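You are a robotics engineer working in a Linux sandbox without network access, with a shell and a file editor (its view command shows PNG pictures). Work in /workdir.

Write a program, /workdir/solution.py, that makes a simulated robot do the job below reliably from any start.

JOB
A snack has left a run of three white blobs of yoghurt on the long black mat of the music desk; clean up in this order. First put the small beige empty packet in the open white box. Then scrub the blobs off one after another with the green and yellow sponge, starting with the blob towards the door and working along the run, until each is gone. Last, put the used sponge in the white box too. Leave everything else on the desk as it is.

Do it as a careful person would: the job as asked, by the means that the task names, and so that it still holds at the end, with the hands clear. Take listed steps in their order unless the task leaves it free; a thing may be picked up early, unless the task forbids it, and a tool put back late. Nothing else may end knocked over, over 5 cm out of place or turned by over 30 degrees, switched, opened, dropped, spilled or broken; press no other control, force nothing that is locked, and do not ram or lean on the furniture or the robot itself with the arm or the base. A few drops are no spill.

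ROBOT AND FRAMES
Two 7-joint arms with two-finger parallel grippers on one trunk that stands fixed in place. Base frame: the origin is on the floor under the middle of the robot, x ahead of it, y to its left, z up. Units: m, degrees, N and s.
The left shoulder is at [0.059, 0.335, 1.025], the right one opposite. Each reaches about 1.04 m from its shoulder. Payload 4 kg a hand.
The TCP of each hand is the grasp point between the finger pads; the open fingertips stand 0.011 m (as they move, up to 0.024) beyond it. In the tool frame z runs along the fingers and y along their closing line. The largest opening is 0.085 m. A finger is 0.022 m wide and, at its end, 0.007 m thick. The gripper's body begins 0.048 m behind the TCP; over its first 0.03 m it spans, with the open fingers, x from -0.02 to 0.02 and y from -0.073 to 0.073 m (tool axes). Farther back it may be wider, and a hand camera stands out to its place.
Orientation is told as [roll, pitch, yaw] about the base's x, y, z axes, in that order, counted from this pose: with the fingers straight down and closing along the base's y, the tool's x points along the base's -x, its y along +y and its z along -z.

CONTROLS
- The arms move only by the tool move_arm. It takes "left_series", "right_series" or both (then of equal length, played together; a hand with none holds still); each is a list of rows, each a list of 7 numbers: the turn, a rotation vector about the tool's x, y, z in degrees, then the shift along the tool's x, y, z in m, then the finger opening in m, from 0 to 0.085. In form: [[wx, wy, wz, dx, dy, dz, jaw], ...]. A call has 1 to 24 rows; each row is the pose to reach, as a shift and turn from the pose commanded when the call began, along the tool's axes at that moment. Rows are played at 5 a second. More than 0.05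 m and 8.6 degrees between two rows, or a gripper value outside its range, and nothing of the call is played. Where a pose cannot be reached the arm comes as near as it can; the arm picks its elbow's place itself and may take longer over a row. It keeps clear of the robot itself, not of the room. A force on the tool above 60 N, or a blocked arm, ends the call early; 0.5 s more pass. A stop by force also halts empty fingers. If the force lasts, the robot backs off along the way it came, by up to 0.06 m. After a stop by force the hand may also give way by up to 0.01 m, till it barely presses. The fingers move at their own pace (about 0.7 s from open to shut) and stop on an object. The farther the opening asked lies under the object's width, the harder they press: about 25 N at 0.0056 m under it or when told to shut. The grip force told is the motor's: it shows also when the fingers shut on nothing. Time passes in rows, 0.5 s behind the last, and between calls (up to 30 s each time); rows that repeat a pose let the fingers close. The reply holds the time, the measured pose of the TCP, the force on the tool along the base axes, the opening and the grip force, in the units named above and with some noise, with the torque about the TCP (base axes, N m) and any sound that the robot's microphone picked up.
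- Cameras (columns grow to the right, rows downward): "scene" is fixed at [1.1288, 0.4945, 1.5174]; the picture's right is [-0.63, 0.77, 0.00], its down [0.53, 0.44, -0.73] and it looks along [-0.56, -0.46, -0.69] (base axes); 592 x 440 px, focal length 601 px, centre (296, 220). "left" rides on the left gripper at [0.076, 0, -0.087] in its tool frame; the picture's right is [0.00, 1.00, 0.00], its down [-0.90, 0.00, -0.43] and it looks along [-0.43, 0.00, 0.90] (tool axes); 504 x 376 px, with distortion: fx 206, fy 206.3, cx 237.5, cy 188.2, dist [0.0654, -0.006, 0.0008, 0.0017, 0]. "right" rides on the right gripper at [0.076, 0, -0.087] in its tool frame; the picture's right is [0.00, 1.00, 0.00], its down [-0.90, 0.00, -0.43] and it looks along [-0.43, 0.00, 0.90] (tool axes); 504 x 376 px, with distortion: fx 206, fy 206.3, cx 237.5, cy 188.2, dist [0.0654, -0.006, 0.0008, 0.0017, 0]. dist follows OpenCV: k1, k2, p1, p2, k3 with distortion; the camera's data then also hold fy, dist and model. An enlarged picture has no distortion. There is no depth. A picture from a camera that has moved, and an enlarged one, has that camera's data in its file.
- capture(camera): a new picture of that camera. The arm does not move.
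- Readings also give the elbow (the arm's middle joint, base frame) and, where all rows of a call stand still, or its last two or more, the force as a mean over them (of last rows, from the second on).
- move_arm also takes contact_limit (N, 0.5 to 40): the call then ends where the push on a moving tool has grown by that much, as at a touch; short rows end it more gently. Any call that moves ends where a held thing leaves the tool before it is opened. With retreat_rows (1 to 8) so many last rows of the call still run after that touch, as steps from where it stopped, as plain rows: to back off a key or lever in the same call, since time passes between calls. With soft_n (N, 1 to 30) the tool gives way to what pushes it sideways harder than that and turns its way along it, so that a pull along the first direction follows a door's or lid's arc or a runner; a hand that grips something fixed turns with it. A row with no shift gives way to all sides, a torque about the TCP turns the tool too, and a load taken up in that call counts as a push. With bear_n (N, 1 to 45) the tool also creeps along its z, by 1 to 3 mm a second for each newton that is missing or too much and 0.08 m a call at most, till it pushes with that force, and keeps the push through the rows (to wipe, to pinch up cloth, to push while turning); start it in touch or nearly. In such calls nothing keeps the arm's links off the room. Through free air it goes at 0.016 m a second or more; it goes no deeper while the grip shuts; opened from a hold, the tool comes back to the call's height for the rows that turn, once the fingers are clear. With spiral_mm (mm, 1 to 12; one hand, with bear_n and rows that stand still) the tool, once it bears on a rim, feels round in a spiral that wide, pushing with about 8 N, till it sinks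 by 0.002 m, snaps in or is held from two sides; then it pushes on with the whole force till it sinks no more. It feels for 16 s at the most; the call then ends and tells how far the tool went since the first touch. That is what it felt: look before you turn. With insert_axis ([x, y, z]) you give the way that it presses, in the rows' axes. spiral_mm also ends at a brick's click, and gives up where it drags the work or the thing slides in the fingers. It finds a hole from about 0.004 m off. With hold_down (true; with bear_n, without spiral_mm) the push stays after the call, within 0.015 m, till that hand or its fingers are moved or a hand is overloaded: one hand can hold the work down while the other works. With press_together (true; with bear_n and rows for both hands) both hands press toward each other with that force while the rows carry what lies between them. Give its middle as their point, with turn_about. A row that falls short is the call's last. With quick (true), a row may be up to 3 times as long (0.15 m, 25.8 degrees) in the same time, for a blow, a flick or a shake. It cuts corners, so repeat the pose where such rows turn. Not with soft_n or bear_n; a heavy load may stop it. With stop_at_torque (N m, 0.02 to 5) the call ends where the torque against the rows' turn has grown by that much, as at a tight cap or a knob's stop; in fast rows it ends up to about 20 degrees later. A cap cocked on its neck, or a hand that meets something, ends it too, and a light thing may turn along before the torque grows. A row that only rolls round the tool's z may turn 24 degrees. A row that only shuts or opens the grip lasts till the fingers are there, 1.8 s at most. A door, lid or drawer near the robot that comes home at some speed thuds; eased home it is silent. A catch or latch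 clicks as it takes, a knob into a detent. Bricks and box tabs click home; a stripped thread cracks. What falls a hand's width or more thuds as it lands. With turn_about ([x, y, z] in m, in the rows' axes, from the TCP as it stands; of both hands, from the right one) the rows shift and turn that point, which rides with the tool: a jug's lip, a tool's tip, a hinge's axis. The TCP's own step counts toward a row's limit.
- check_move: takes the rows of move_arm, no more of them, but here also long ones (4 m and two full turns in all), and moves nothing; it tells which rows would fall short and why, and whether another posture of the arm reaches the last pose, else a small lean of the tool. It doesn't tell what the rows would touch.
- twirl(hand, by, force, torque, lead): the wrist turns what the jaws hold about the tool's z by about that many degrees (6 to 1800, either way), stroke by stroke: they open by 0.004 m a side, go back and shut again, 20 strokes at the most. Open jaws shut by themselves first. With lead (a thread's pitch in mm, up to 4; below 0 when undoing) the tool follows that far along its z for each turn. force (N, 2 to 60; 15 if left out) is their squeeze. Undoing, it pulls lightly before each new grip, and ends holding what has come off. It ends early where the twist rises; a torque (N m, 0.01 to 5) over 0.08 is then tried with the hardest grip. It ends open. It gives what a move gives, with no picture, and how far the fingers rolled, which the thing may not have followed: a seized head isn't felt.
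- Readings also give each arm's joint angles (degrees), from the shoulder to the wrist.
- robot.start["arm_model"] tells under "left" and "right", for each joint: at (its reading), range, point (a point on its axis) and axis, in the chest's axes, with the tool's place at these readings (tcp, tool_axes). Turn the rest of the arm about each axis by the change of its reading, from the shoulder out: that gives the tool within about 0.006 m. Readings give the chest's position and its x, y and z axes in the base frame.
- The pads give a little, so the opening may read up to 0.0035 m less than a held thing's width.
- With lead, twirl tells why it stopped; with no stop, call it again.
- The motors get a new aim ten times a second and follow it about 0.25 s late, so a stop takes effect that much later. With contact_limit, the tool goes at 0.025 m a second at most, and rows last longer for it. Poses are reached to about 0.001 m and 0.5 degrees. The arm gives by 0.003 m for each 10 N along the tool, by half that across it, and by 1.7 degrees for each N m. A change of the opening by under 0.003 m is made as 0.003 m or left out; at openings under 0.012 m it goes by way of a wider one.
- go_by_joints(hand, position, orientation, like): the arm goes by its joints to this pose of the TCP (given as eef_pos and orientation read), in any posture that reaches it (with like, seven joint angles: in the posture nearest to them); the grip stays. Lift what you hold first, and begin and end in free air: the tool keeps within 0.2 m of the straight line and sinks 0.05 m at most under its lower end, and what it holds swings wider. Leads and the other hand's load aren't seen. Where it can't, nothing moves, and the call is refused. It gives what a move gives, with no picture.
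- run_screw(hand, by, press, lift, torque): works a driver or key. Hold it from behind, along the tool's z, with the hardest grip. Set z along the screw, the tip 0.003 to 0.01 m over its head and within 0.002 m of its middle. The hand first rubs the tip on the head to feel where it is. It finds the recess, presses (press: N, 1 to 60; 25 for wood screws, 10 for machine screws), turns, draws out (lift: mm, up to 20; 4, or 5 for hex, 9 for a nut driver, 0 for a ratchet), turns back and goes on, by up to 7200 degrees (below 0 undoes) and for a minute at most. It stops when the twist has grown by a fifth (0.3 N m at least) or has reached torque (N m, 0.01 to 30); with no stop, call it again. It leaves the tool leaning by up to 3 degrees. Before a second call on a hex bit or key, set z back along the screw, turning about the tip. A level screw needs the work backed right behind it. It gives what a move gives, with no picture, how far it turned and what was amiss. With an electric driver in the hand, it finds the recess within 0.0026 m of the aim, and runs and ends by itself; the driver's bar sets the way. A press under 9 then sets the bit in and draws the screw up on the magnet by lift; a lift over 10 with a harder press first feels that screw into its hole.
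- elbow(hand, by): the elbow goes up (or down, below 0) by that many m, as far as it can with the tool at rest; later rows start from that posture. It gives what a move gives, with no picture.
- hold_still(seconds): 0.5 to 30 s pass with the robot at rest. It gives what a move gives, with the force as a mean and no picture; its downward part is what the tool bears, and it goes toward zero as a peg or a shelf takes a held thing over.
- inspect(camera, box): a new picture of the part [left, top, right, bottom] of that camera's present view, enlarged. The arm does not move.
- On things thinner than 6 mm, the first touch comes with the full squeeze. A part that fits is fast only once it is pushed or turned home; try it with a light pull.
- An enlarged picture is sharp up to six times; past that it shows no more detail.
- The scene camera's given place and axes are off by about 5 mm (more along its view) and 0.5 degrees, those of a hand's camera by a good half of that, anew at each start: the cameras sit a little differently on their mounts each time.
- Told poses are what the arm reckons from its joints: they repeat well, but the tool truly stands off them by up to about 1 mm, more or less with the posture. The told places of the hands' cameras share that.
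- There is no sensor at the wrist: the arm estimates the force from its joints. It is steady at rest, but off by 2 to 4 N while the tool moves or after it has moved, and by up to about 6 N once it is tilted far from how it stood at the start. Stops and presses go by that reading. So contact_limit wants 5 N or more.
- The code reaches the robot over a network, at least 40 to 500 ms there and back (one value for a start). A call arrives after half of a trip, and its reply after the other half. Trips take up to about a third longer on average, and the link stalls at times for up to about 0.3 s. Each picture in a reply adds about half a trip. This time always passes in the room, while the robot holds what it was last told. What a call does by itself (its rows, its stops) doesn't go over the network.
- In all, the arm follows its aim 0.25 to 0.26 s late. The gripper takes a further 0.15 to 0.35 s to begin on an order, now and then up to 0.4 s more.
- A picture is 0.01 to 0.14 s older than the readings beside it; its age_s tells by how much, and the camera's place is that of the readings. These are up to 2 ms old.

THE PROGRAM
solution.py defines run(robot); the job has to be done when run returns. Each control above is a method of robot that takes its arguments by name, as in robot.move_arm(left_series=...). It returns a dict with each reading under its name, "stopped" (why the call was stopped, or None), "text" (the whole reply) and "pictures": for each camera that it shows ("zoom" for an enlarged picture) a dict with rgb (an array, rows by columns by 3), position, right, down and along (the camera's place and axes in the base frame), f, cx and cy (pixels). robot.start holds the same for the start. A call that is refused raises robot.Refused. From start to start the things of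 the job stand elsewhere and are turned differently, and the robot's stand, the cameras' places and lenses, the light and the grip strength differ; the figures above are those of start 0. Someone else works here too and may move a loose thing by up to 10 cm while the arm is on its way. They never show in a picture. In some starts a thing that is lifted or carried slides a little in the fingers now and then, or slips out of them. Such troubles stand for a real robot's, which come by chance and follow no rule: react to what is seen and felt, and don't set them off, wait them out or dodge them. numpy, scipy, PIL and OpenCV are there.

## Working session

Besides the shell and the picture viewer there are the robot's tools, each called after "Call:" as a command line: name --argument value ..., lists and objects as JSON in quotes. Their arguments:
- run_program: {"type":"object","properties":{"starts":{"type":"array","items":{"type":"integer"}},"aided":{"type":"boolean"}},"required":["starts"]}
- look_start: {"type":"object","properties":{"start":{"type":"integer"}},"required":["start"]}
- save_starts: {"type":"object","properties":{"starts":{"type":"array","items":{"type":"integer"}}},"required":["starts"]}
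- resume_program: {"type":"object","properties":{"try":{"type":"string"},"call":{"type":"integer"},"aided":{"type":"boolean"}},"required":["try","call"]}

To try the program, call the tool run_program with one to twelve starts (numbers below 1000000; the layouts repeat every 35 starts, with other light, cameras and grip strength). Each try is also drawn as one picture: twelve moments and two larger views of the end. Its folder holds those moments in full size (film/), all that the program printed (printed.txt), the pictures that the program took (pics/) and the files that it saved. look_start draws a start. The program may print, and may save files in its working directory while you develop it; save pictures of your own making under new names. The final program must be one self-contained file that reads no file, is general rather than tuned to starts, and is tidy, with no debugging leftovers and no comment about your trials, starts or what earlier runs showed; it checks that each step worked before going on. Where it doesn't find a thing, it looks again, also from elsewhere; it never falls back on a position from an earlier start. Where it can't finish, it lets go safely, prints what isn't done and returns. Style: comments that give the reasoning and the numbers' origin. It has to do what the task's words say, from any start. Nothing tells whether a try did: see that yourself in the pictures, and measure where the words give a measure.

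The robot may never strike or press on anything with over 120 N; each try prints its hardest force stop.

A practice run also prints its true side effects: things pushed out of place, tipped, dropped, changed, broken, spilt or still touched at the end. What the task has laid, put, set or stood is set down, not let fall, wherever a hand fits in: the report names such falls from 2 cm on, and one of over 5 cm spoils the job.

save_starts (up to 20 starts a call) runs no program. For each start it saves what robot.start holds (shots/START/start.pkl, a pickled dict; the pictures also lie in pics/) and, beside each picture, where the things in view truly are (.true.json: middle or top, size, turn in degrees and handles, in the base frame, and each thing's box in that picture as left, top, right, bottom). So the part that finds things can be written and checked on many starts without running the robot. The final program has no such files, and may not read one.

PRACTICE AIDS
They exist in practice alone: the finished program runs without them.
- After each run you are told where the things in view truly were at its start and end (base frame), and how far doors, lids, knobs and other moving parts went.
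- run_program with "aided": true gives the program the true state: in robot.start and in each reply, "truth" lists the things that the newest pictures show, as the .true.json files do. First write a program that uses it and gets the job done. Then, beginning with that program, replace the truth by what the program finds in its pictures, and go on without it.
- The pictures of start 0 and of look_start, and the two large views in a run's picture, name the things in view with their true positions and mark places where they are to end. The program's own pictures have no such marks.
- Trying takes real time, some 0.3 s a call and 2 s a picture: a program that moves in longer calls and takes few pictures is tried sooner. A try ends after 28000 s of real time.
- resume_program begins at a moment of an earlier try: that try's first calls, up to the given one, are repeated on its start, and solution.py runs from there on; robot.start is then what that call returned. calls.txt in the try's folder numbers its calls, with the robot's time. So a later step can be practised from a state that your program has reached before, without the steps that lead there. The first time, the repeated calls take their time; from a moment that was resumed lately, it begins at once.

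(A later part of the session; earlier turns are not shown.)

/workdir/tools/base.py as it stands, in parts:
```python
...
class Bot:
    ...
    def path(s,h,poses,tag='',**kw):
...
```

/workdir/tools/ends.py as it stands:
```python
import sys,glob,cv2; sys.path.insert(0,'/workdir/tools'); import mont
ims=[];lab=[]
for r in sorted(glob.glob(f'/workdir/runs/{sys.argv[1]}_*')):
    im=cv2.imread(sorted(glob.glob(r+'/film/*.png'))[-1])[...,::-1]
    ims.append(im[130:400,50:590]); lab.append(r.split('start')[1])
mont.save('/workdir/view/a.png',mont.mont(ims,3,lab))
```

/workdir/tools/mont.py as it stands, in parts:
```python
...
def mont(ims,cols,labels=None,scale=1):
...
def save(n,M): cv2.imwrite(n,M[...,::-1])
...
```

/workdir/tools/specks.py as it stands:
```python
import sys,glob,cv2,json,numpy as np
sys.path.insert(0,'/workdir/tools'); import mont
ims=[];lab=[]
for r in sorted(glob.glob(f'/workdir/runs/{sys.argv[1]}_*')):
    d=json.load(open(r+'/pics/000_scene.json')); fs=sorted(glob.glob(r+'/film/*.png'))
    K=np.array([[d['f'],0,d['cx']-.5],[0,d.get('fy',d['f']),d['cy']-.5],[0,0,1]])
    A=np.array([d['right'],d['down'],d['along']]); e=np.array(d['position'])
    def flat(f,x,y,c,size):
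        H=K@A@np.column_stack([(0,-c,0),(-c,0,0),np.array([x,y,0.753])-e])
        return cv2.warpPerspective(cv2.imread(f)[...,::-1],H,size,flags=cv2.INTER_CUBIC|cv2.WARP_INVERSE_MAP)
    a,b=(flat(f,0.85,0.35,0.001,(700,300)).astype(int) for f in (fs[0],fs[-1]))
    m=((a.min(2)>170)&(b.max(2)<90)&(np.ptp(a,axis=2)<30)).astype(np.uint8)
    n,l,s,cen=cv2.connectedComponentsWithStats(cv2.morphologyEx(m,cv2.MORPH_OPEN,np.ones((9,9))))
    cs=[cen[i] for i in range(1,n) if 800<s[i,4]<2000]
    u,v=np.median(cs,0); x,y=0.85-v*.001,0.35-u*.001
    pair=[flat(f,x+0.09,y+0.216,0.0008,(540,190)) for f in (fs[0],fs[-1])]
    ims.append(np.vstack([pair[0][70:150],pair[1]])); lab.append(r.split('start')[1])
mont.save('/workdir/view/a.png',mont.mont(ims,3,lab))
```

View /workdir/view/b.png

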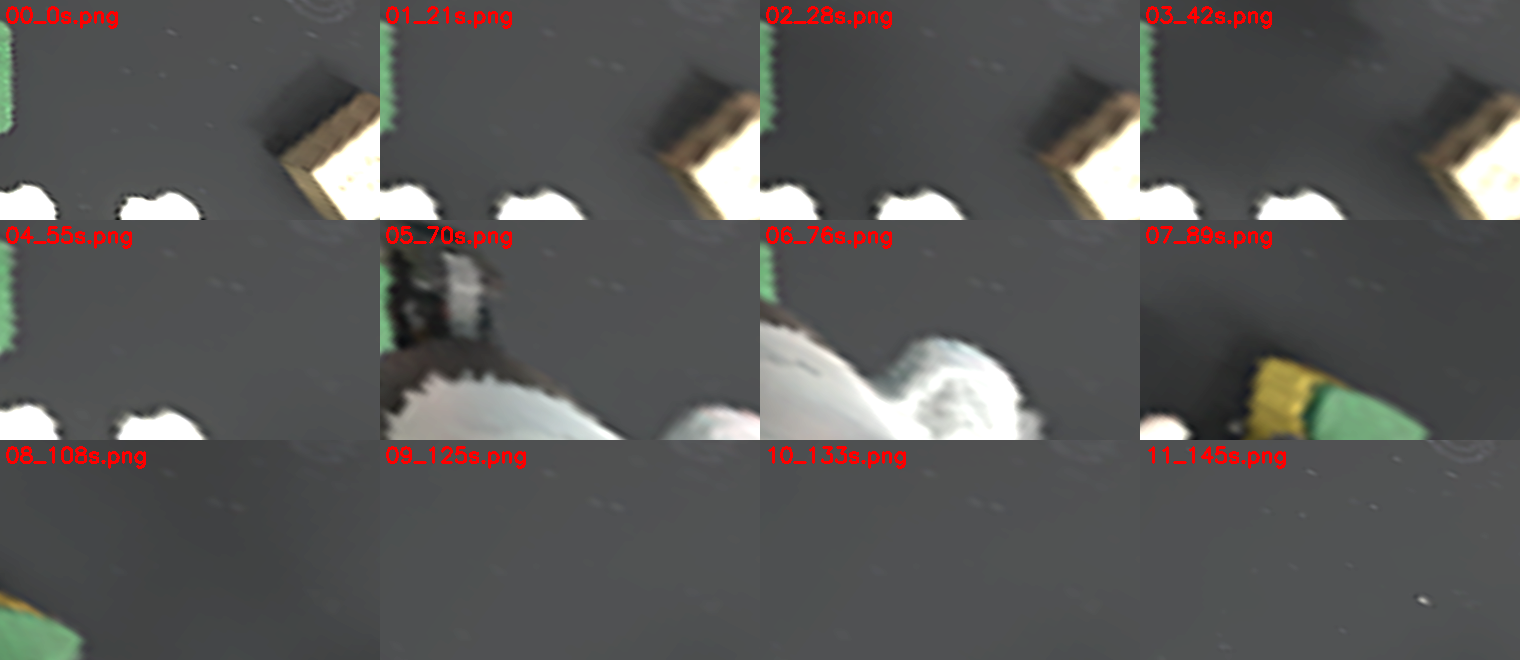

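Call:
run_program --starts '[54,56,57,58,59,60,61,62,63,65,69,70]'

```text
start 54: the program ran to its end; ended at 187 s after 94 calls; force stops 0; side effects: none; picture: runs/030_start54/film.png
truly, at the start (base frame, m): empty packet middle [0.706, -0.223, 0.761], turned 66.0 degrees; storage box middle [0.73, 0.303, 0.778], turned 145.0 degrees; sponge middle [0.765, 0.06, 0.769]; cooler power button middle [0.363, 0.489, 0.76], slid to -0.0 (shut 0.0, open 0.001); desk mat middle [0.744, 0.044, 0.751], turned -90.0 degrees; cooler speed button middle [0.331, 0.518, 0.76], slid to -0.0 (shut 0.0, open 0.001)
truly, at the end (base frame, m): empty packet middle [0.758, 0.273, 0.765], turned 61.0 degrees; storage box middle [0.726, 0.298, 0.778], turned 148.0 degrees; sponge middle [0.703, 0.309, 0.773]; phone middle [0.741, -0.444, 0.755], turned -92.0 degrees; tablet middle [0.749, 0.638, 0.818], turned -54.0 degrees; tablet wake button middle [0.814, 0.543, 0.821], slid to -0.0 (shut 0.0, open 0.001); tablet stand middle [0.752, 0.64, 0.8], turned -54.0 degrees; guitar pick middle [0.838, -0.385, 0.753], turned -60.0 degrees; black laptop lid middle [0.806, -0.613, 0.771], turned to -0.0 degrees (shut 0.0, open 104.0); black laptop middle [0.806, -0.611, 0.759], turned 2.0 degrees; modulation wheel middle [0.908, 0.44, 0.791], turned to 0.0 degrees (shut -35.0, open 35.0); highest b piano key middle [0.911, -0.408, 0.794], turned to -0.0 degrees (shut 0.0, open 3.0); highest a piano key middle [0.911, -0.383, 0.794], turned to -0.0 degrees (shut 0.0, open 3.0); pitch wheel middle [0.909, 0.48, 0.791], turned to 0.0 degrees (shut 0.0, open 35.0); highest g piano key middle [0.912, -0.358, 0.794], turned to -0.0 degrees (shut 0.0, open 3.0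)
truly, parts that move: cooler power button slides from 0 (shut) to 1 (open) mm: -0 at the start, -0 to -0 on the way, -0 at the end; cooler speed button slides from 0 (shut) to 1 (open) mm: -0 at the start, -0 to -0 on the way, -0 at the end; high a piano key turns from 0 (shut) to 3 (open) degrees: -0 at the start, -0 to -0 on the way, -0 at the end; high b piano key turns from 0 (shut) to 3 (open) degrees: -0 at the start, -0 to -0 on the way, -0 at the end; high g piano key turns from 0 (shut) to 3 (open) degrees: -0 at the start, -0 to -0 on the way, -0 at the end; highest c piano key turns from 0 (shut) to 3 (open) degrees: -0 at the start, -0 to -0 on the way, -0 at the end; high f piano key turns from 0 (shut) to 3 (open) degrees: -0 at the start, -0 to -0 on the way, -0 at the end; highest d piano key turns from 0 (shut) to 3 (open) degrees: -0 at the start, -0 to -0 on the way, -0 at the end
The desk is clean.

start 56: the program ran to its end; ended at 217 s after 108 calls; force stops 0; side effects: none; picture: runs/030_start56/film.png
truly, at the start (base frame, m): empty packet middle [0.783, -0.144, 0.761], turned -164.0 degrees; storage box middle [0.709, 0.24, 0.778], turned -151.0 degrees; sponge middle [0.765, 0.01, 0.769]; desk mat middle [0.744, -0.006, 0.751], turned -90.0 degrees; cooler power button middle [0.363, 0.439, 0.76], slid to -0.0 (shut 0.0, open 0.001); microphone middle [0.944, 0.216, 0.945], turned to 0.0 degrees (shut 0.0, open 60.0)
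truly, at the end (base frame, m): empty packet middle [0.675, 0.224, 0.765], turned 119.0 degrees; storage box middle [0.708, 0.242, 0.778], turned -150.0 degrees; sponge middle [0.733, 0.263, 0.773]; cooler power button middle [0.363, 0.439, 0.76], slid to -0.0 (shut 0.0, open 0.001); cooler speed button middle [0.331, 0.468, 0.76], slid to -0.0 (shut 0.0, open 0.001); phone middle [0.741, -0.494, 0.755], turned -92.0 degrees; tablet middle [0.749, 0.588, 0.818], turned -54.0 degrees; tablet wake button middle [0.814, 0.493, 0.821], slid to -0.0 (shut 0.0, open 0.001); tablet stand middle [0.752, 0.59, 0.8], turned -54.0 degrees; guitar pick middle [0.838, -0.435, 0.753], turned -60.0 degrees; black laptop lid middle [0.806, -0.663, 0.771], turned to -0.0 degrees (shut 0.0, open 104.0); highest a piano key middle [0.911, -0.433, 0.794], turned to -0.0 degrees (shut 0.0, open 3.0); wooden block middle [0.882, 0.528, 0.772], turned -68.0 degrees; highest g piano key middle [0.912, -0.408, 0.794], turned to -0.0 degrees (shut 0.0, open 3.0); pitch wheel middle [0.909, 0.43, 0.791], turned to 0.0 degrees (shut 0.0, open 35.0); modulation wheel middle [0.908, 0.39, 0.791], turned to 0.0 degrees (shut -35.0, open 35.0)
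truly, parts that move: cooler power button slides from 0 (shut) to 1 (open) mm: -0 at the start, -0 to -0 on the way, -0 at the end; microphone turns from 0 (shut) to 60 (open) degrees: 0 at the start, 0 to 0 on the way, 0 at the end; high f piano key turns from 0 (shut) to 3 (open) degrees: -0 at the start, -0 to -0 on the way, -0 at the end; high g piano key turns from 0 (shut) to 3 (open) degrees: -0 at the start, -0 to -0 on the way, -0 at the end; high e piano key turns from 0 (shut) to 3 (open) degrees: -0 at the start, -0 to -0 on the way, -0 at the end; high a piano key turns from 0 (shut) to 3 (open) degrees: -0 at the start, -0 to -0 on the way, -0 at the end; high d piano key turns from 0 (shut) to 3 (open) degrees: -0 at the start, -0 to -0 on the way, -0 at the end; high b piano key turns from 0 (shut) to 3 (open) degrees: -0 at the start, -0 to -0 on the way, -0 at the end
Trying again: the packet or the box is not where it was.
Trying again: the packet or the box is not where it was.
The desk is clean.

start 57: the program ran to its end; ended at 200 s after 113 calls; force stops 0; side effects: none; picture: runs/030_start57/film.png
truly, at the start (base frame, m): empty packet middle [0.724, -0.284, 0.761], turned -108.0 degrees; storage box middle [0.722, 0.251, 0.778], turned -134.0 degrees; sponge middle [0.765, 0.01, 0.769]; cooler power button middle [0.363, 0.439, 0.76], slid to -0.0 (shut 0.0, open 0.001)
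truly, at the end (base frame, m): empty packet middle [0.692, 0.222, 0.765], turned 136.0 degrees; storage box middle [0.722, 0.251, 0.778], turned -135.0 degrees; sponge middle [0.731, 0.266, 0.773]; cooler power button middle [0.363, 0.439, 0.76], slid to -0.0 (shut 0.0, open 0.001); cooler speed button middle [0.331, 0.468, 0.76], slid to -0.0 (shut 0.0, open 0.001); cooler cool button middle [0.3, 0.498, 0.76], slid to -0.0 (shut 0.0, open 0.001); tablet middle [0.749, 0.588, 0.818], turned -54.0 degrees; phone middle [0.741, -0.494, 0.755], turned -91.0 degrees; tablet wake button middle [0.814, 0.493, 0.821], slid to -0.0 (shut 0.0, open 0.001); cooler swing button middle [0.269, 0.527, 0.76], slid to -0.0 (shut 0.0, open 0.001); tablet stand middle [0.752, 0.59, 0.8], turned -54.0 degrees; guitar pick middle [0.838, -0.435, 0.753], turned -60.0 degrees; black laptop lid middle [0.806, -0.663, 0.771], turned to -0.0 degrees (shut 0.0, open 104.0); wooden block middle [0.882, 0.528, 0.772], turned -68.0 degrees; pitch wheel middle [0.909, 0.43, 0.791], turned to 0.0 degrees (shut 0.0, open 35.0); modulation wheel middle [0.908, 0.39, 0.791], turned to 0.0 degrees (shut -35.0, open 35.0)
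truly, parts that move: cooler power button slides from 0 (shut) to 1 (open) mm: -0 at the start, -0 to -0 on the way, -0 at the end; high f piano key turns from 0 (shut) to 3 (open) degrees: -0 at the start, -0 to -0 on the way, -0 at the end; high g piano key turns from 0 (shut) to 3 (open) degrees: -0 at the start, -0 to -0 on the way, -0 at the end; high e piano key turns from 0 (shut) to 3 (open) degrees: -0 at the start, -0 to -0 on the way, -0 at the end; high a piano key turns from 0 (shut) to 3 (open) degrees: -0 at the start, -0 to -0 on the way, -0 at the end; high d piano key turns from 0 (shut) to 3 (open) degrees: -0 at the start, -0 to -0 on the way, -0 at the end; high b piano key turns from 0 (shut) to 3 (open) degrees: -0 at the start, -0 to -0 on the way, -0 at the end; high c piano key turns from 0 (shut) to 3 (open) degrees: -0 at the start, -0 to -0 on the way, -0 at the end
Trying again: the packet slipped out of the right hand.
The desk is clean.

start 58: the program ran to its end; ended at 266 s after 125 calls; force stops 0; side effects: none; picture: runs/030_start58/film.png
truly, at the start (base frame, m): empty packet middle [0.838, -0.233, 0.761], turned -4.0 degrees; storage box middle [0.745, 0.194, 0.778], turned 53.0 degrees; sponge middle [0.815, -0.04, 0.769]; cooler power button middle [0.413, 0.389, 0.76], slid to -0.0 (shut 0.0, open 0.001); cooler speed button middle [0.381, 0.418, 0.76], slid to -0.0 (shut 0.0, open 0.001); desk mat middle [0.794, -0.056, 0.751], turned -90.0 degrees; cooler cool button middle [0.35, 0.448, 0.76], slid to -0.0 (shut 0.0, open 0.001)
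truly, at the end (base frame, m): empty packet middle [0.727, 0.168, 0.765], turned -32.0 degrees; storage box middle [0.745, 0.216, 0.778], turned 58.0 degrees; sponge middle [0.756, 0.233, 0.773]; cooler power button middle [0.413, 0.389, 0.76], slid to -0.0 (shut 0.0, open 0.001); cooler speed button middle [0.381, 0.418, 0.76], slid to -0.0 (shut 0.0, open 0.001); cooler cool button middle [0.35, 0.448, 0.76], slid to -0.0 (shut 0.0, open 0.001); cooler swing button middle [0.319, 0.477, 0.76], slid to -0.0 (shut 0.0, open 0.001); tablet middle [0.799, 0.538, 0.818], turned -54.0 degrees; phone middle [0.791, -0.544, 0.755], turned -91.0 degrees; tablet wake button middle [0.864, 0.443, 0.821], slid to -0.0 (shut 0.0, open 0.001); tablet stand middle [0.802, 0.54, 0.8], turned -54.0 degrees; guitar pick middle [0.888, -0.485, 0.753], turned -60.0 degrees
truly, parts that move: cooler power button slides from 0 (shut) to 1 (open) mm: -0 at the start, -0 to -0 on the way, -0 at the end; cooler speed button slides from 0 (shut) to 1 (open) mm: -0 at the start, -0 to -0 on the way, -0 at the end; cooler cool button slides from 0 (shut) to 1 (open) mm: -0 at the start, -0 to -0 on the way, -0 at the end; high d piano key turns from 0 (shut) to 3 (open) degrees: -0 at the start, -0 to -0 on the way, -0 at the end; high e piano key turns from 0 (shut) to 3 (open) degrees: -0 at the start, -0 to -0 on the way, -0 at the end; high c piano key turns from 0 (shut) to 3 (open) degrees: -0 at the start, -0 to -0 on the way, -0 at the end; high f piano key turns from 0 (shut) to 3 (open) degrees: -0 at the start, -0 to -0 on the way, -0 at the end; medium b piano key turns from 0 (shut) to 3 (open) degrees: -0 at the start, -0 to -0 on the way, -0 at the end
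Trying again: the sponge does not lie in the box.
The desk is clean.

start 59: the program ran to its end; ended at 179 s after 96 calls; force stops 0; side effects: none; picture: runs/030_start59/film.png
truly, at the start (base frame, m): empty packet middle [0.739, -0.312, 0.761], turned -154.0 degrees; storage box middle [0.75, 0.227, 0.778], turned 55.0 degrees; sponge middle [0.815, -0.04, 0.769]; cooler power button middle [0.413, 0.389, 0.76], slid to -0.0 (shut 0.0, open 0.001); cooler speed button middle [0.381, 0.418, 0.76], slid to -0.0 (shut 0.0, open 0.001)
truly, at the end (base frame, m): empty packet middle [0.722, 0.186, 0.765], turned 145.0 degrees; storage box middle [0.75, 0.227, 0.778], turned 55.0 degrees; sponge middle [0.759, 0.242, 0.773]; cooler power button middle [0.413, 0.389, 0.76], slid to -0.0 (shut 0.0, open 0.001); cooler speed button middle [0.381, 0.418, 0.76], slid to -0.0 (shut 0.0, open 0.001); cooler cool button middle [0.35, 0.448, 0.76], slid to -0.0 (shut 0.0, open 0.001); tablet middle [0.799, 0.538, 0.818], turned -54.0 degrees; phone middle [0.791, -0.544, 0.755], turned -92.0 degrees; tablet wake button middle [0.864, 0.443, 0.821], slid to -0.0 (shut 0.0, open 0.001); tablet stand middle [0.802, 0.54, 0.8], turned -54.0 degrees; guitar pick middle [0.888, -0.485, 0.753], turned -60.0 degrees
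truly, parts that move: cooler power button slides from 0 (shut) to 1 (open) mm: -0 at the start, -0 to -0 on the way, -0 at the end; cooler speed button slides from 0 (shut) to 1 (open) mm: -0 at the start, -0 to -0 on the way, -0 at the end; high d piano key turns from 0 (shut) to 3 (open) degrees: -0 at the start, -0 to -0 on the way, -0 at the end; high c piano key turns from 0 (shut) to 3 (open) degrees: -0 at the start, -0 to -0 on the way, -0 at the end; high e piano key turns from 0 (shut) to 3 (open) degrees: -0 at the start, -0 to -0 on the way, -0 at the end; medium b piano key turns from 0 (shut) to 3 (open) degrees: -0 at the start, -0 to -0 on the way, -0 at the end; high f piano key turns from 0 (shut) to 3 (open) degrees: -0 at the start, -0 to -0 on the way, -0 at the end; cooler cool button slides from 0 (shut) to 1 (open) mm: -0 at the start, -0 to -0 on the way, -0 at the end
The desk is clean.

start 60: the program ran to its end; ended at 192 s after 103 calls; force stops 0; side effects: none; picture: runs/030_start60/film.png
truly, at the start (base frame, m): empty packet middle [0.743, -0.098, 0.761], turned -129.0 degrees; storage box middle [0.683, 0.329, 0.778], turned 108.0 degrees; sponge middle [0.715, 0.06, 0.769]; cooler power button middle [0.313, 0.489, 0.76], slid to -0.0 (shut 0.0, open 0.001); cooler speed button middle [0.281, 0.518, 0.76], slid to -0.0 (shut 0.0, open 0.001); desk mat middle [0.694, 0.044, 0.751], turned -90.0 degrees; cooler cool button middle [0.25, 0.548, 0.76], slid to -0.0 (shut 0.0, open 0.001); microphone middle [0.894, 0.266, 0.945], turned to 0.0 degrees (shut 0.0, open 60.0)
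truly, at the end (base frame, m): empty packet middle [0.693, 0.292, 0.765], turned -164.0 degrees; storage box middle [0.683, 0.329, 0.778], turned 108.0 degrees; sponge middle [0.676, 0.345, 0.773]; phone middle [0.691, -0.444, 0.755], turned -91.0 degrees; cooler power button middle [0.313, 0.489, 0.76], slid to -0.0 (shut 0.0, open 0.001); tablet wake button middle [0.764, 0.543, 0.821], slid to -0.0 (shut 0.0, open 0.001); tablet middle [0.699, 0.638, 0.818], turned -54.0 degrees; cooler speed button middle [0.281, 0.518, 0.76], slid to -0.0 (shut 0.0, open 0.001); guitar pick middle [0.788, -0.385, 0.753], turned -60.0 degrees; tablet stand middle [0.702, 0.64, 0.8], turned -54.0 degrees; black laptop lid middle [0.756, -0.613, 0.771], turned to -0.0 degrees (shut 0.0, open 104.0); cooler cool button middle [0.25, 0.548, 0.76], slid to -0.0 (shut 0.0, open 0.001); black laptop middle [0.756, -0.611, 0.759], turned 2.0 degrees; modulation wheel middle [0.858, 0.44, 0.791], turned to 0.0 degrees (shut -35.0, open 35.0); highest b piano key middle [0.861, -0.408, 0.794], turned to -0.0 degrees (shut 0.0, open 3.0); highest a piano key middle [0.861, -0.383, 0.794], turned to -0.0 degrees (shut 0.0, open 3.0)
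truly, parts that move: cooler power button slides from 0 (shut) to 1 (open) mm: -0 at the start, -0 to -0 on the way, -0 at the end; cooler speed button slides from 0 (shut) to 1 (open) mm: -0 at the start, -0 to -0 on the way, -0 at the end; cooler cool button slides from 0 (shut) to 1 (open) mm: -0 at the start, -0 to -0 on the way, -0 at the end; microphone turns from 0 (shut) to 60 (open) degrees: 0 at the start, 0 to 0 on the way, 0 at the end; high a piano key turns from 0 (shut) to 3 (open) degrees: -0 at the start, -0 to -0 on the way, -0 at the end; high b piano key turns from 0 (shut) to 3 (open) degrees: -0 at the start, -0 to -0 on the way, -0 at the end; high g piano key turns from 0 (shut) to 3 (open) degrees: -0 at the start, -0 to -0 on the way, -0 at the end; highest c piano key turns from 0 (shut) to 3 (open) degrees: -0 at the start, -0 to -0 on the way, -0 at the end
The desk is clean.

start 61: the program ran to its end; ended at 196 s after 103 calls; force stops 0; side effects: none; picture: runs/030_start61/film.png
truly, at the start (base frame, m): empty packet middle [0.78, -0.17, 0.761], turned 98.0 degrees; storage box middle [0.686, 0.244, 0.778], turned -89.0 degrees; sponge middle [0.765, 0.01, 0.769]; desk mat middle [0.744, -0.006, 0.751], turned -90.0 degrees; cooler power button middle [0.363, 0.439, 0.76], slid to -0.0 (shut 0.0, open 0.001); cooler speed button middle [0.331, 0.468, 0.76], slid to -0.0 (shut 0.0, open 0.001)
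truly, at the end (base frame, m): empty packet middle [0.765, 0.199, 0.765], turned -176.0 degrees; storage box middle [0.764, 0.234, 0.778], turned -85.0 degrees; sponge middle [0.746, 0.271, 0.773]; cooler power button middle [0.363, 0.439, 0.76], slid to -0.0 (shut 0.0, open 0.001); cooler speed button middle [0.331, 0.468, 0.76], slid to -0.0 (shut 0.0, open 0.001); cooler cool button middle [0.3, 0.498, 0.76], slid to -0.0 (shut 0.0, open 0.001); tablet middle [0.749, 0.588, 0.818], turned -54.0 degrees; phone middle [0.741, -0.494, 0.755], turned -92.0 degrees; cooler swing button middle [0.269, 0.527, 0.76], slid to -0.0 (shut 0.0, open 0.001); tablet stand middle [0.752, 0.59, 0.8], turned -54.0 degrees; guitar pick middle [0.838, -0.435, 0.753], turned -60.0 degrees; black laptop lid middle [0.806, -0.663, 0.771], turned to -0.0 degrees (shut 0.0, open 104.0); wooden block middle [0.882, 0.528, 0.772], turned -68.0 degrees; pitch wheel middle [0.909, 0.43, 0.791], turned to 0.0 degrees (shut 0.0, open 35.0); highest a piano key middle [0.911, -0.433, 0.794], turned to -0.0 degrees (shut 0.0, open 3.0); modulation wheel middle [0.908, 0.39, 0.791], turned to 0.0 degrees (shut -35.0, open 35.0)
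truly, parts that move: cooler power button slides from 0 (shut) to 1 (open) mm: -0 at the start, -0 to -0 on the way, -0 at the end; cooler speed button slides from 0 (shut) to 1 (open) mm: -0 at the start, -0 to -0 on the way, -0 at the end; high f piano key turns from 0 (shut) to 3 (open) degrees: -0 at the start, -0 to -0 on the way, -0 at the end; high g piano key turns from 0 (shut) to 3 (open) degrees: -0 at the start, -0 to -0 on the way, -0 at the end; high e piano key turns from 0 (shut) to 3 (open) degrees: -0 at the start, -0 to -0 on the way, -0 at the end; high a piano key turns from 0 (shut) to 3 (open) degrees: -0 at the start, -0 to -0 on the way, -0 at the end; high d piano key turns from 0 (shut) to 3 (open) degrees: -0 at the start, -0 to -0 on the way, -0 at the end; high b piano key turns from 0 (shut) to 3 (open) degrees: -0 at the start, -0 to -0 on the way, -0 at the end
The desk is clean.

start 62: the program ran to its end; ended at 243 s after 110 calls; force stops 0; side effects: none; picture: runs/030_start62/film.png
truly, at the start (base frame, m): empty packet middle [0.843, -0.208, 0.761], turned -105.0 degrees; storage box middle [0.74, 0.182, 0.778], turned 26.0 degrees; sponge middle [0.815, -0.04, 0.769]; cooler power button middle [0.413, 0.389, 0.76], slid to -0.0 (shut 0.0, open 0.001)
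truly, at the end (base frame, m): empty packet middle [0.69, 0.156, 0.765], turned -63.0 degrees; storage box middle [0.734, 0.179, 0.778], turned 27.0 degrees; sponge middle [0.753, 0.188, 0.773]; cooler power button middle [0.413, 0.389, 0.76], slid to -0.0 (shut 0.0, open 0.001); tablet middle [0.799, 0.538, 0.818], turned -54.0 degrees; phone middle [0.791, -0.544, 0.755], turned -92.0 degrees; tablet stand middle [0.802, 0.54, 0.8], turned -54.0 degrees
truly, parts that move: cooler power button slides from 0 (shut) to 1 (open) mm: -0 at the start, -0 to -0 on the way, -0 at the end; high d piano key turns from 0 (shut) to 3 (open) degrees: -0 at the start, -0 to -0 on the way, -0 at the end; high e piano key turns from 0 (shut) to 3 (open) degrees: -0 at the start, -0 to -0 on the way, -0 at the end; high c piano key turns from 0 (shut) to 3 (open) degrees: -0 at the start, -0 to -0 on the way, -0 at the end; high f piano key turns from 0 (shut) to 3 (open) degrees: -0 at the start, -0 to -0 on the way, -0 at the end; medium b piano key turns from 0 (shut) to 3 (open) degrees: -0 at the start, -0 to -0 on the way, -0 at the end; cooler speed button slides from 0 (shut) to 1 (open) mm: -0 at the start, -0 to -0 on the way, -0 at the end; cooler cool button slides from 0 (shut) to 1 (open) mm: -0 at the start, -0 to -0 on the way, -0 at the end
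Trying again: the packet slipped out of the left hand.
The desk is clean.

start 63: the program ran to its end; ended at 253 s after 110 calls; force stops 0; side effects: none; picture: runs/030_start63/film.png
truly, at the start (base frame, m): empty packet middle [0.83, -0.176, 0.761], turned 53.0 degrees; storage box middle [0.8, 0.259, 0.778], turned -75.0 degrees; sponge middle [0.815, 0.01, 0.769]; cooler power button middle [0.413, 0.439, 0.76], slid to -0.0 (shut 0.0, open 0.001); cooler speed button middle [0.381, 0.468, 0.76], slid to -0.0 (shut 0.0, open 0.001); cooler cool button middle [0.35, 0.498, 0.76], slid to -0.0 (shut 0.0, open 0.001)
truly, at the end (base frame, m): storage box middle [0.8, 0.259, 0.778], turned -75.0 degrees; sponge middle [0.796, 0.27, 0.789]; cooler power button middle [0.413, 0.439, 0.76], slid to -0.0 (shut 0.0, open 0.001); cooler speed button middle [0.381, 0.468, 0.76], slid to -0.0 (shut 0.0, open 0.001); cooler cool button middle [0.35, 0.498, 0.76], slid to -0.0 (shut 0.0, open 0.001); cooler swing button middle [0.319, 0.527, 0.76], slid to -0.0 (shut 0.0, open 0.001); phone middle [0.791, -0.494, 0.755], turned -92.0 degrees; tablet middle [0.799, 0.588, 0.818], turned -54.0 degrees; tablet wake button middle [0.864, 0.493, 0.821], slid to -0.0 (shut 0.0, open 0.001); tablet stand middle [0.802, 0.59, 0.8], turned -54.0 degrees; guitar pick middle [0.888, -0.435, 0.753], turned -60.0 degrees
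truly, parts that move: cooler power button slides from 0 (shut) to 1 (open) mm: -0 at the start, -0 to -0 on the way, -0 at the end; cooler speed button slides from 0 (shut) to 1 (open) mm: -0 at the start, -0 to -0 on the way, -0 at the end; cooler cool button slides from 0 (shut) to 1 (open) mm: -0 at the start, -0 to -0 on the way, -0 at the end; high f piano key turns from 0 (shut) to 3 (open) degrees: -0 at the start, -0 to -0 on the way, -0 at the end; high g piano key turns from 0 (shut) to 3 (open) degrees: -0 at the start, -0 to -0 on the way, -0 at the end; high e piano key turns from 0 (shut) to 3 (open) degrees: -0 at the start, -0 to -0 on the way, -0 at the end; high a piano key turns from 0 (shut) to 3 (open) degrees: -0 at the start, -0 to -0 on the way, -0 at the end; microphone turns from 0 (shut) to 60 (open) degrees: 0 at the start, 0 to 0 on the way, 0 at the end
Trying again: the packet slipped out of the right hand.
Trying again: the packet moved while the hand came down.
The desk is clean.

start 65: the program ran to its end; ended at 142 s after 78 calls; force stops 0; side effects: none; picture: runs/030_start65/film.png
truly, at the start (base frame, m): empty packet middle [0.66, -0.216, 0.761], turned 136.0 degrees; storage box middle [0.69, 0.395, 0.778], turned -171.0 degrees; sponge middle [0.765, 0.06, 0.769]
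truly, at the end (base frame, m): empty packet middle [0.653, 0.39, 0.765], turned 101.0 degrees; storage box middle [0.689, 0.399, 0.778], turned -169.0 degrees; sponge middle [0.715, 0.409, 0.773]; cooler power button middle [0.363, 0.489, 0.76], slid to -0.0 (shut 0.0, open 0.001); cooler speed button middle [0.331, 0.518, 0.76], slid to -0.0 (shut 0.0, open 0.001); phone middle [0.741, -0.444, 0.755], turned -92.0 degrees; cooler cool button middle [0.3, 0.548, 0.76], slid to -0.0 (shut 0.0, open 0.001); tablet middle [0.749, 0.638, 0.818], turned -54.0 degrees; tablet wake button middle [0.814, 0.543, 0.821], slid to -0.0 (shut 0.0, open 0.001); cooler swing button middle [0.269, 0.577, 0.76], slid to -0.0 (shut 0.0, open 0.001); tablet stand middle [0.752, 0.64, 0.8], turned -54.0 degrees; guitar pick middle [0.838, -0.385, 0.753], turned -60.0 degrees; black laptop lid middle [0.806, -0.613, 0.771], turned to -0.0 degrees (shut 0.0, open 104.0); black laptop middle [0.806, -0.611, 0.759], turned 2.0 degrees; modulation wheel middle [0.908, 0.44, 0.791], turned to 0.0 degrees (shut -35.0, open 35.0); highest b piano key middle [0.911, -0.408, 0.794], turned to -0.0 degrees (shut 0.0, open 3.0)
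truly, parts that move: high a piano key turns from 0 (shut) to 3 (open) degrees: -0 at the start, -0 to -0 on the way, -0 at the end; high b piano key turns from 0 (shut) to 3 (open) degrees: -0 at the start, -0 to -0 on the way, -0 at the end; high g piano key turns from 0 (shut) to 3 (open) degrees: -0 at the start, -0 to -0 on the way, -0 at the end; highest c piano key turns from 0 (shut) to 3 (open) degrees: -0 at the start, -0 to -0 on the way, -0 at the end; high f piano key turns from 0 (shut) to 3 (open) degrees: -0 at the start, -0 to -0 on the way, -0 at the end; highest d piano key turns from 0 (shut) to 3 (open) degrees: -0 at the start, -0 to -0 on the way, -0 at the end; high e piano key turns from 0 (shut) to 3 (open) degrees: -0 at the start, -0 to -0 on the way, -0 at the end; highest e piano key turns from 0 (shut) to 3 (open) degrees: -0 at the start, -0 to -0 on the way, -0 at the end
The desk is clean.

start 69: the program ran to its end; ended at 154 s after 82 calls; force stops 0; side effects: none; picture: runs/030_start69/film.png
truly, at the start (base frame, m): empty packet middle [0.784, -0.078, 0.761], turned 9.0 degrees; storage box middle [0.692, 0.304, 0.778], turned -48.0 degrees; sponge middle [0.765, 0.06, 0.769]; phone middle [0.741, -0.444, 0.755], turned -92.0 degrees; desk mat middle [0.744, 0.044, 0.751], turned -90.0 degrees
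truly, at the end (base frame, m): empty packet middle [0.714, 0.276, 0.765], turned 38.0 degrees; storage box middle [0.692, 0.304, 0.778], turned -48.0 degrees; sponge middle [0.677, 0.319, 0.773]; cooler power button middle [0.363, 0.489, 0.76], slid to -0.0 (shut 0.0, open 0.001); cooler speed button middle [0.331, 0.518, 0.76], slid to -0.0 (shut 0.0, open 0.001); phone middle [0.741, -0.444, 0.755], turned -92.0 degrees; cooler cool button middle [0.3, 0.548, 0.76], slid to -0.0 (shut 0.0, open 0.001); tablet middle [0.749, 0.638, 0.818], turned -54.0 degrees; tablet wake button middle [0.814, 0.543, 0.821], slid to -0.0 (shut 0.0, open 0.001); cooler swing button middle [0.269, 0.577, 0.76], slid to -0.0 (shut 0.0, open 0.001); tablet stand middle [0.752, 0.64, 0.8], turned -54.0 degrees; guitar pick middle [0.838, -0.385, 0.753], turned -60.0 degrees; black laptop lid middle [0.806, -0.613, 0.771], turned to -0.0 degrees (shut 0.0, open 104.0); black laptop middle [0.806, -0.611, 0.759], turned 2.0 degrees; modulation wheel middle [0.908, 0.44, 0.791], turned to 0.0 degrees (shut -35.0, open 35.0); highest b piano key middle [0.911, -0.408, 0.794], turned to -0.0 degrees (shut 0.0, open 3.0)
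truly, parts that move: high a piano key turns from 0 (shut) to 3 (open) degrees: -0 at the start, -0 to -0 on the way, -0 at the end; high b piano key turns from 0 (shut) to 3 (open) degrees: -0 at the start, -0 to -0 on the way, -0 at the end; high g piano key turns from 0 (shut) to 3 (open) degrees: -0 at the start, -0 to -0 on the way, -0 at the end; highest c piano key turns from 0 (shut) to 3 (open) degrees: -0 at the start, -0 to -0 on the way, -0 at the end; high f piano key turns from 0 (shut) to 3 (open) degrees: -0 at the start, -0 to -0 on the way, -0 at the end; highest d piano key turns from 0 (shut) to 3 (open) degrees: -0 at the start, -0 to -0 on the way, -0 at the end; high e piano key turns from 0 (shut) to 3 (open) degrees: -0 at the start, -0 to -0 on the way, -0 at the end; highest e piano key turns from 0 (shut) to 3 (open) degrees: -0 at the start, -0 to -0 on the way, -0 at the end
The desk is clean.

start 70: the program ran to its end; ended at 214 s after 98 calls; force stops 0; side effects: none; picture: runs/030_start70/film.png
truly, at the start (base frame, m): empty packet middle [0.783, -0.176, 0.761], turned 13.0 degrees; storage box middle [0.719, 0.316, 0.778], turned 142.0 degrees; sponge middle [0.765, 0.01, 0.769]; cooler power button middle [0.363, 0.439, 0.76], slid to -0.0 (shut 0.0, open 0.001); desk mat middle [0.744, -0.006, 0.751], turned -90.0 degrees; cooler speed button middle [0.331, 0.468, 0.76], slid to -0.0 (shut 0.0, open 0.001)
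truly, at the end (base frame, m): empty packet middle [0.75, 0.287, 0.765], turned 57.0 degrees; storage box middle [0.719, 0.316, 0.778], turned 142.0 degrees; sponge middle [0.7, 0.325, 0.773]; cooler power button middle [0.363, 0.439, 0.76], slid to -0.0 (shut 0.0, open 0.001); cooler speed button middle [0.331, 0.468, 0.76], slid to -0.0 (shut 0.0, open 0.001); tablet middle [0.749, 0.588, 0.818], turned -54.0 degrees; phone middle [0.741, -0.494, 0.755], turned -92.0 degrees; tablet wake button middle [0.814, 0.493, 0.821], slid to -0.0 (shut 0.0, open 0.001); tablet stand middle [0.752, 0.59, 0.8], turned -54.0 degrees; guitar pick middle [0.838, -0.435, 0.753], turned -60.0 degrees; black laptop lid middle [0.806, -0.663, 0.771], turned to -0.0 degrees (shut 0.0, open 104.0); wooden block middle [0.882, 0.528, 0.772], turned -68.0 degrees; pitch wheel middle [0.909, 0.43, 0.791], turned to 0.0 degrees (shut 0.0, open 35.0); modulation wheel middle [0.908, 0.39, 0.791], turned to 0.0 degrees (shut -35.0, open 35.0); highest a piano key middle [0.911, -0.433, 0.794], turned to -0.0 degrees (shut 0.0, open 3.0); highest g piano key middle [0.912, -0.408, 0.794], turned to -0.0 degrees (shut 0.0, open 3.0)
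truly, parts that move: cooler power button slides from 0 (shut) to 1 (open) mm: -0 at the start, -0 to -0 on the way, -0 at the end; cooler speed button slides from 0 (shut) to 1 (open) mm: -0 at the start, -0 to -0 on the way, -0 at the end; high f piano key turns from 0 (shut) to 3 (open) degrees: -0 at the start, -0 to -0 on the way, -0 at the end; high g piano key turns from 0 (shut) to 3 (open) degrees: -0 at the start, -0 to -0 on the way, -0 at the end; high e piano key turns from 0 (shut) to 3 (open) degrees: -0 at the start, -0 to -0 on the way, -0 at the end; high a piano key turns from 0 (shut) to 3 (open) degrees: -0 at the start, -0 to -0 on the way, -0 at the end; high d piano key turns from 0 (shut) to 3 (open) degrees: -0 at the start, -0 to -0 on the way, -0 at the end; high b piano key turns from 0 (shut) to 3 (open) degrees: -0 at the start, -0 to -0 on the way, -0 at the end
The desk is clean.
```

```bash
cd /workdir && python3 tools/specks.py 030 && cp view/a.png view/b.png && python3 tools/ends.py 030
```

```text
(no output)
```

View /workdir/view/a.png

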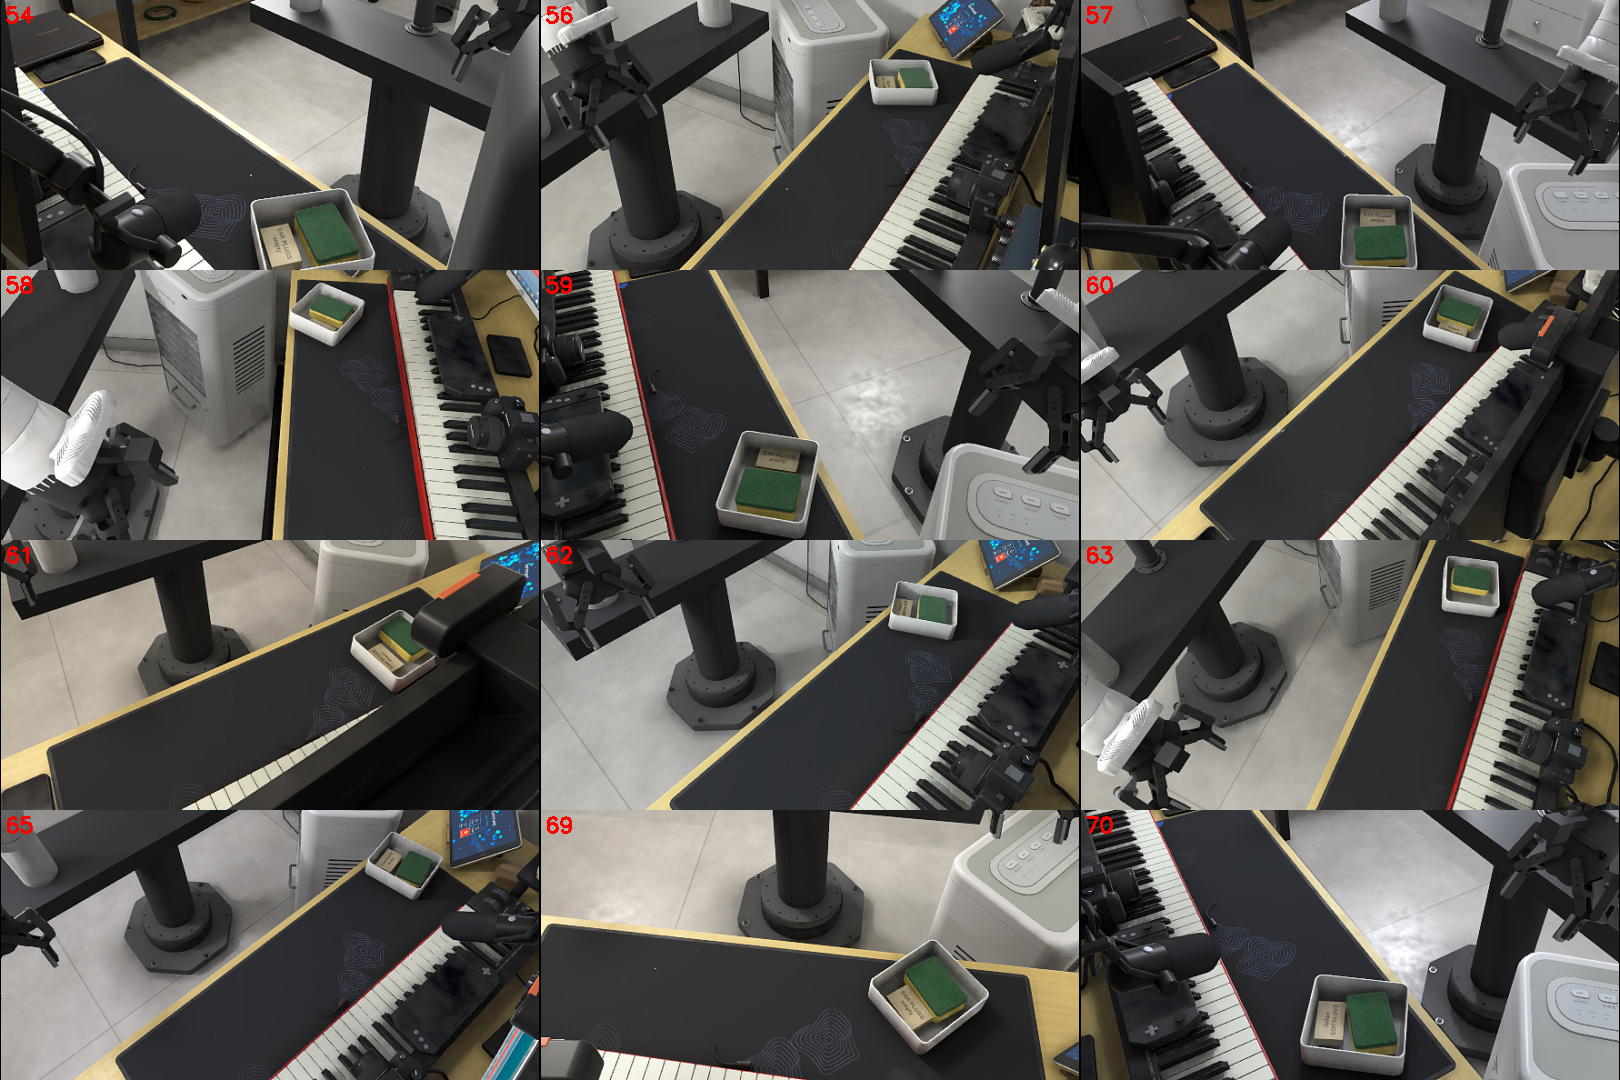

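View /workdir/view/b.png

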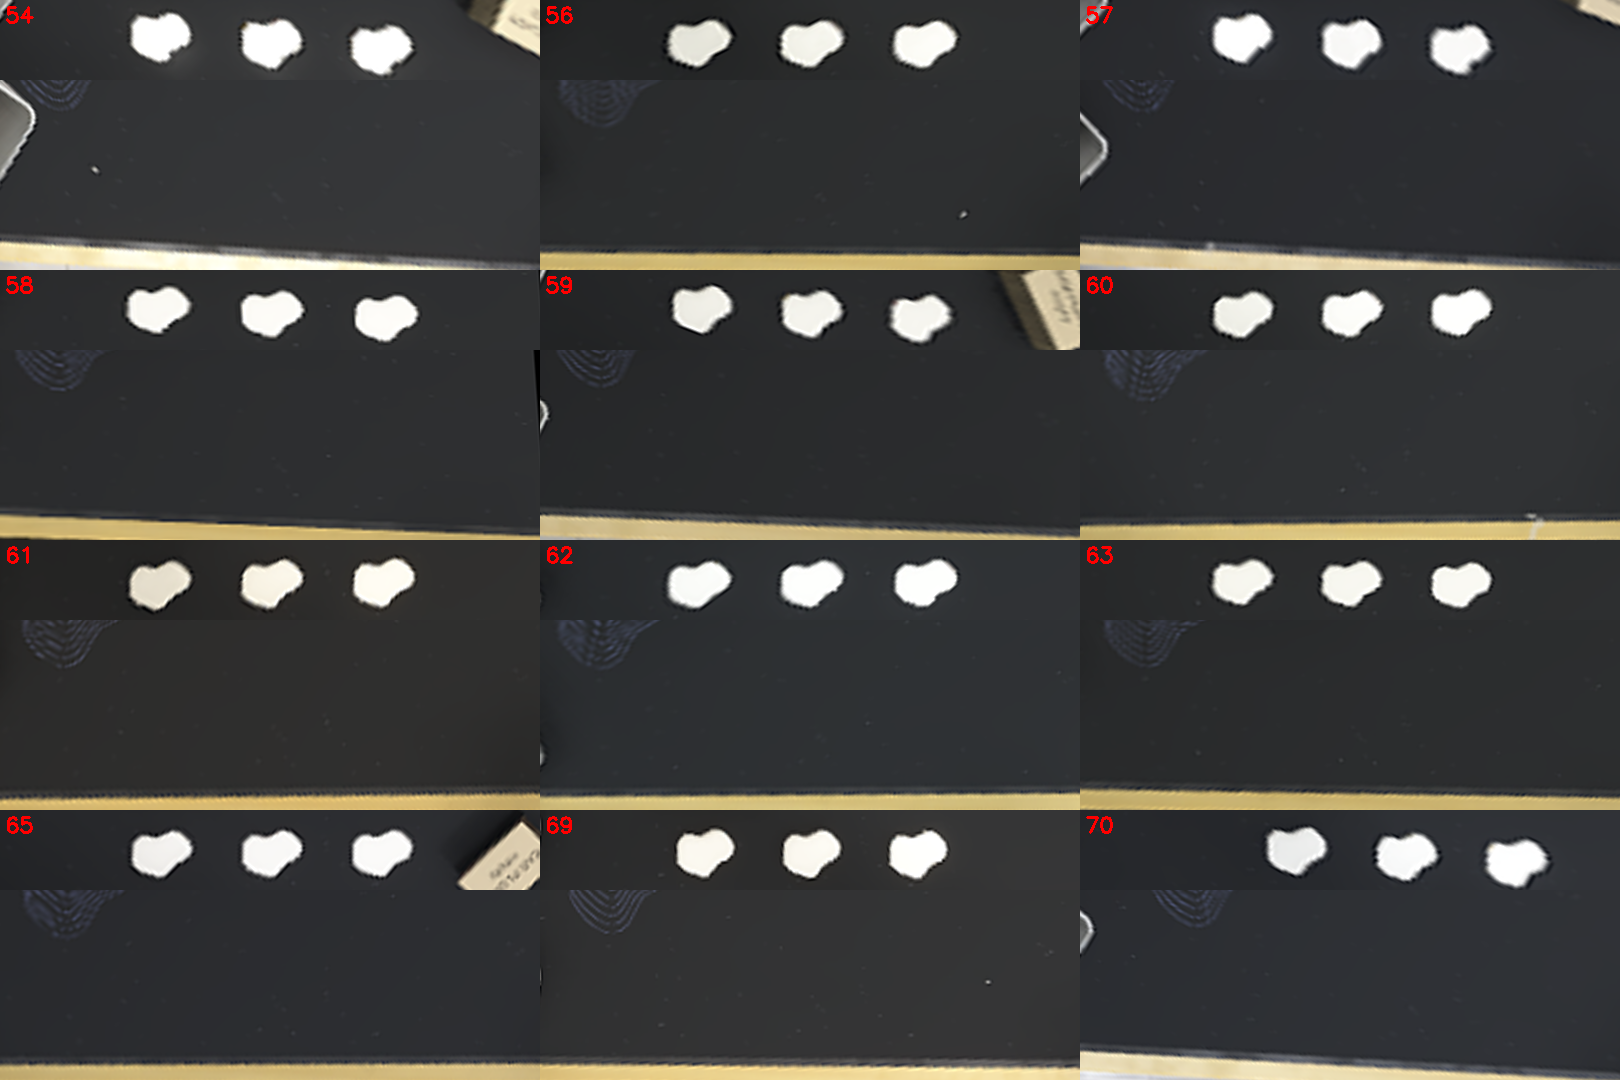

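```bash
cd /workdir && ls runs/030_start58/pics | grep png | tail -22 | tr '\n' ' '; echo; tail -48 runs/030_start58/calls.txt | tr '\n' ';'; echo; ls runs/030_start58/film runs/030_start61/film | tr '\n' ' '; echo; ls runs/030_start61/pics | grep png | tr '\n' ' '; echo; ls runs/030_start63/pics | grep png | tail -20 | tr '\n' ' '
python3 - <<'E'
import sys,glob,cv2,numpy as np
sys.path.insert(0,'tools'); import mont
fs=[f for f in sorted(glob.glob('runs/030_start58/pics/*left.png'))][-12:]
mont.save('view/a.png',mont.mont([cv2.resize(cv2.imread(f)[...,::-1],(400,298)) for f in fs],4,[f[-12:-4] for f in fs]))
E
```

```text
068_left.png 072_left.png 074_right.png 080_zoom.png 085_zoom.png 086_left.png 088_right.png 093_zoom.png 098_zoom.png 099_left.png 101_right.png 106_zoom.png 109_left.png 112_left.png 119_left.png 123_left.png 127_left.png 130_left.png 137_left.png 139_left.png 146_left.png 150_left.png 
78 179.2 s move_arm;79 179.6 s capture;80 181.0 s move_arm;81 186.7 s move_arm;82 188.7 s move_arm;83 189.1 s inspect;84 192.8 s move_arm;85 194.9 s move_arm;86 195.2 s capture;87 198.6 s move_arm;88 198.9 s capture;89 201.0 s move_arm;90 204.6 s move_arm;91 206.7 s move_arm;92 209.9 s move_arm;93 211.6 s move_arm;94 211.9 s capture;95 215.6 s move_arm;96 217.5 s move_arm;97 219.7 s move_arm;98 220.1 s capture;99 222.2 s move_arm;100 223.7 s hold_still;101 224.1 s capture;102 225.6 s move_arm;103 228.5 s move_arm;104 228.8 s capture;105 231.2 s move_arm;106 233.3 s move_arm;107 234.8 s hold_still;108 236.8 s move_arm;109 238.4 s hold_still;110 238.7 s capture;111 242.0 s move_arm;112 242.4 s capture;113 244.5 s move_arm;114 248.1 s move_arm;115 250.1 s move_arm;116 253.2 s move_arm;117 254.8 s move_arm;118 255.2 s capture;119 256.4 s move_arm;120 258.5 s move_arm;121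 260.1 s hold_still;122 260.4 s capture;123 263.4 s move_arm;124 265.0 s hold_still;125 266.2 s move_arm;
runs/030_start58/film: 00_0s.png 01_29s.png 02_41s.png 03_63s.png 04_83s.png 05_102s.png 06_118s.png 07_144s.png 08_174s.png 09_210s.png 10_235s.png 11_266s.png  runs/030_start61/film: 00_0s.png 01_23s.png 02_38s.png 03_62s.png 04_76s.png 05_89s.png 06_102s.png 07_116s.png 08_133s.png 09_162s.png 10_184s.png 11_196s.png 
000_left.png 000_right.png 000_scene.png 002_right.png 008_left.png 010_right.png 014_right.png 018_left.png 020_left.png 024_right.png 028_right.png 033_right.png 039_right.png 043_left.png 047_left.png 052_left.png 059_left.png 062_left.png 065_left.png 069_left.png 073_right.png 078_zoom.png 083_zoom.png 084_left.png 086_right.png 091_zoom.png 096_zoom.png 097_left.png 099_right.png 104_zoom.png 109_zoom.png 112_left.png 114_left.png 121_left.png 124_left.png 
066_left.png 069_left.png 072_left.png 076_left.png 078_right.png 084_zoom.png 089_zoom.png 090_left.png 092_right.png 097_zoom.png 102_zoom.png 103_left.png 105_right.png 110_zoom.png 113_left.png 116_left.png 123_left.png 127_left.png 132_left.png 137_left.png 
```

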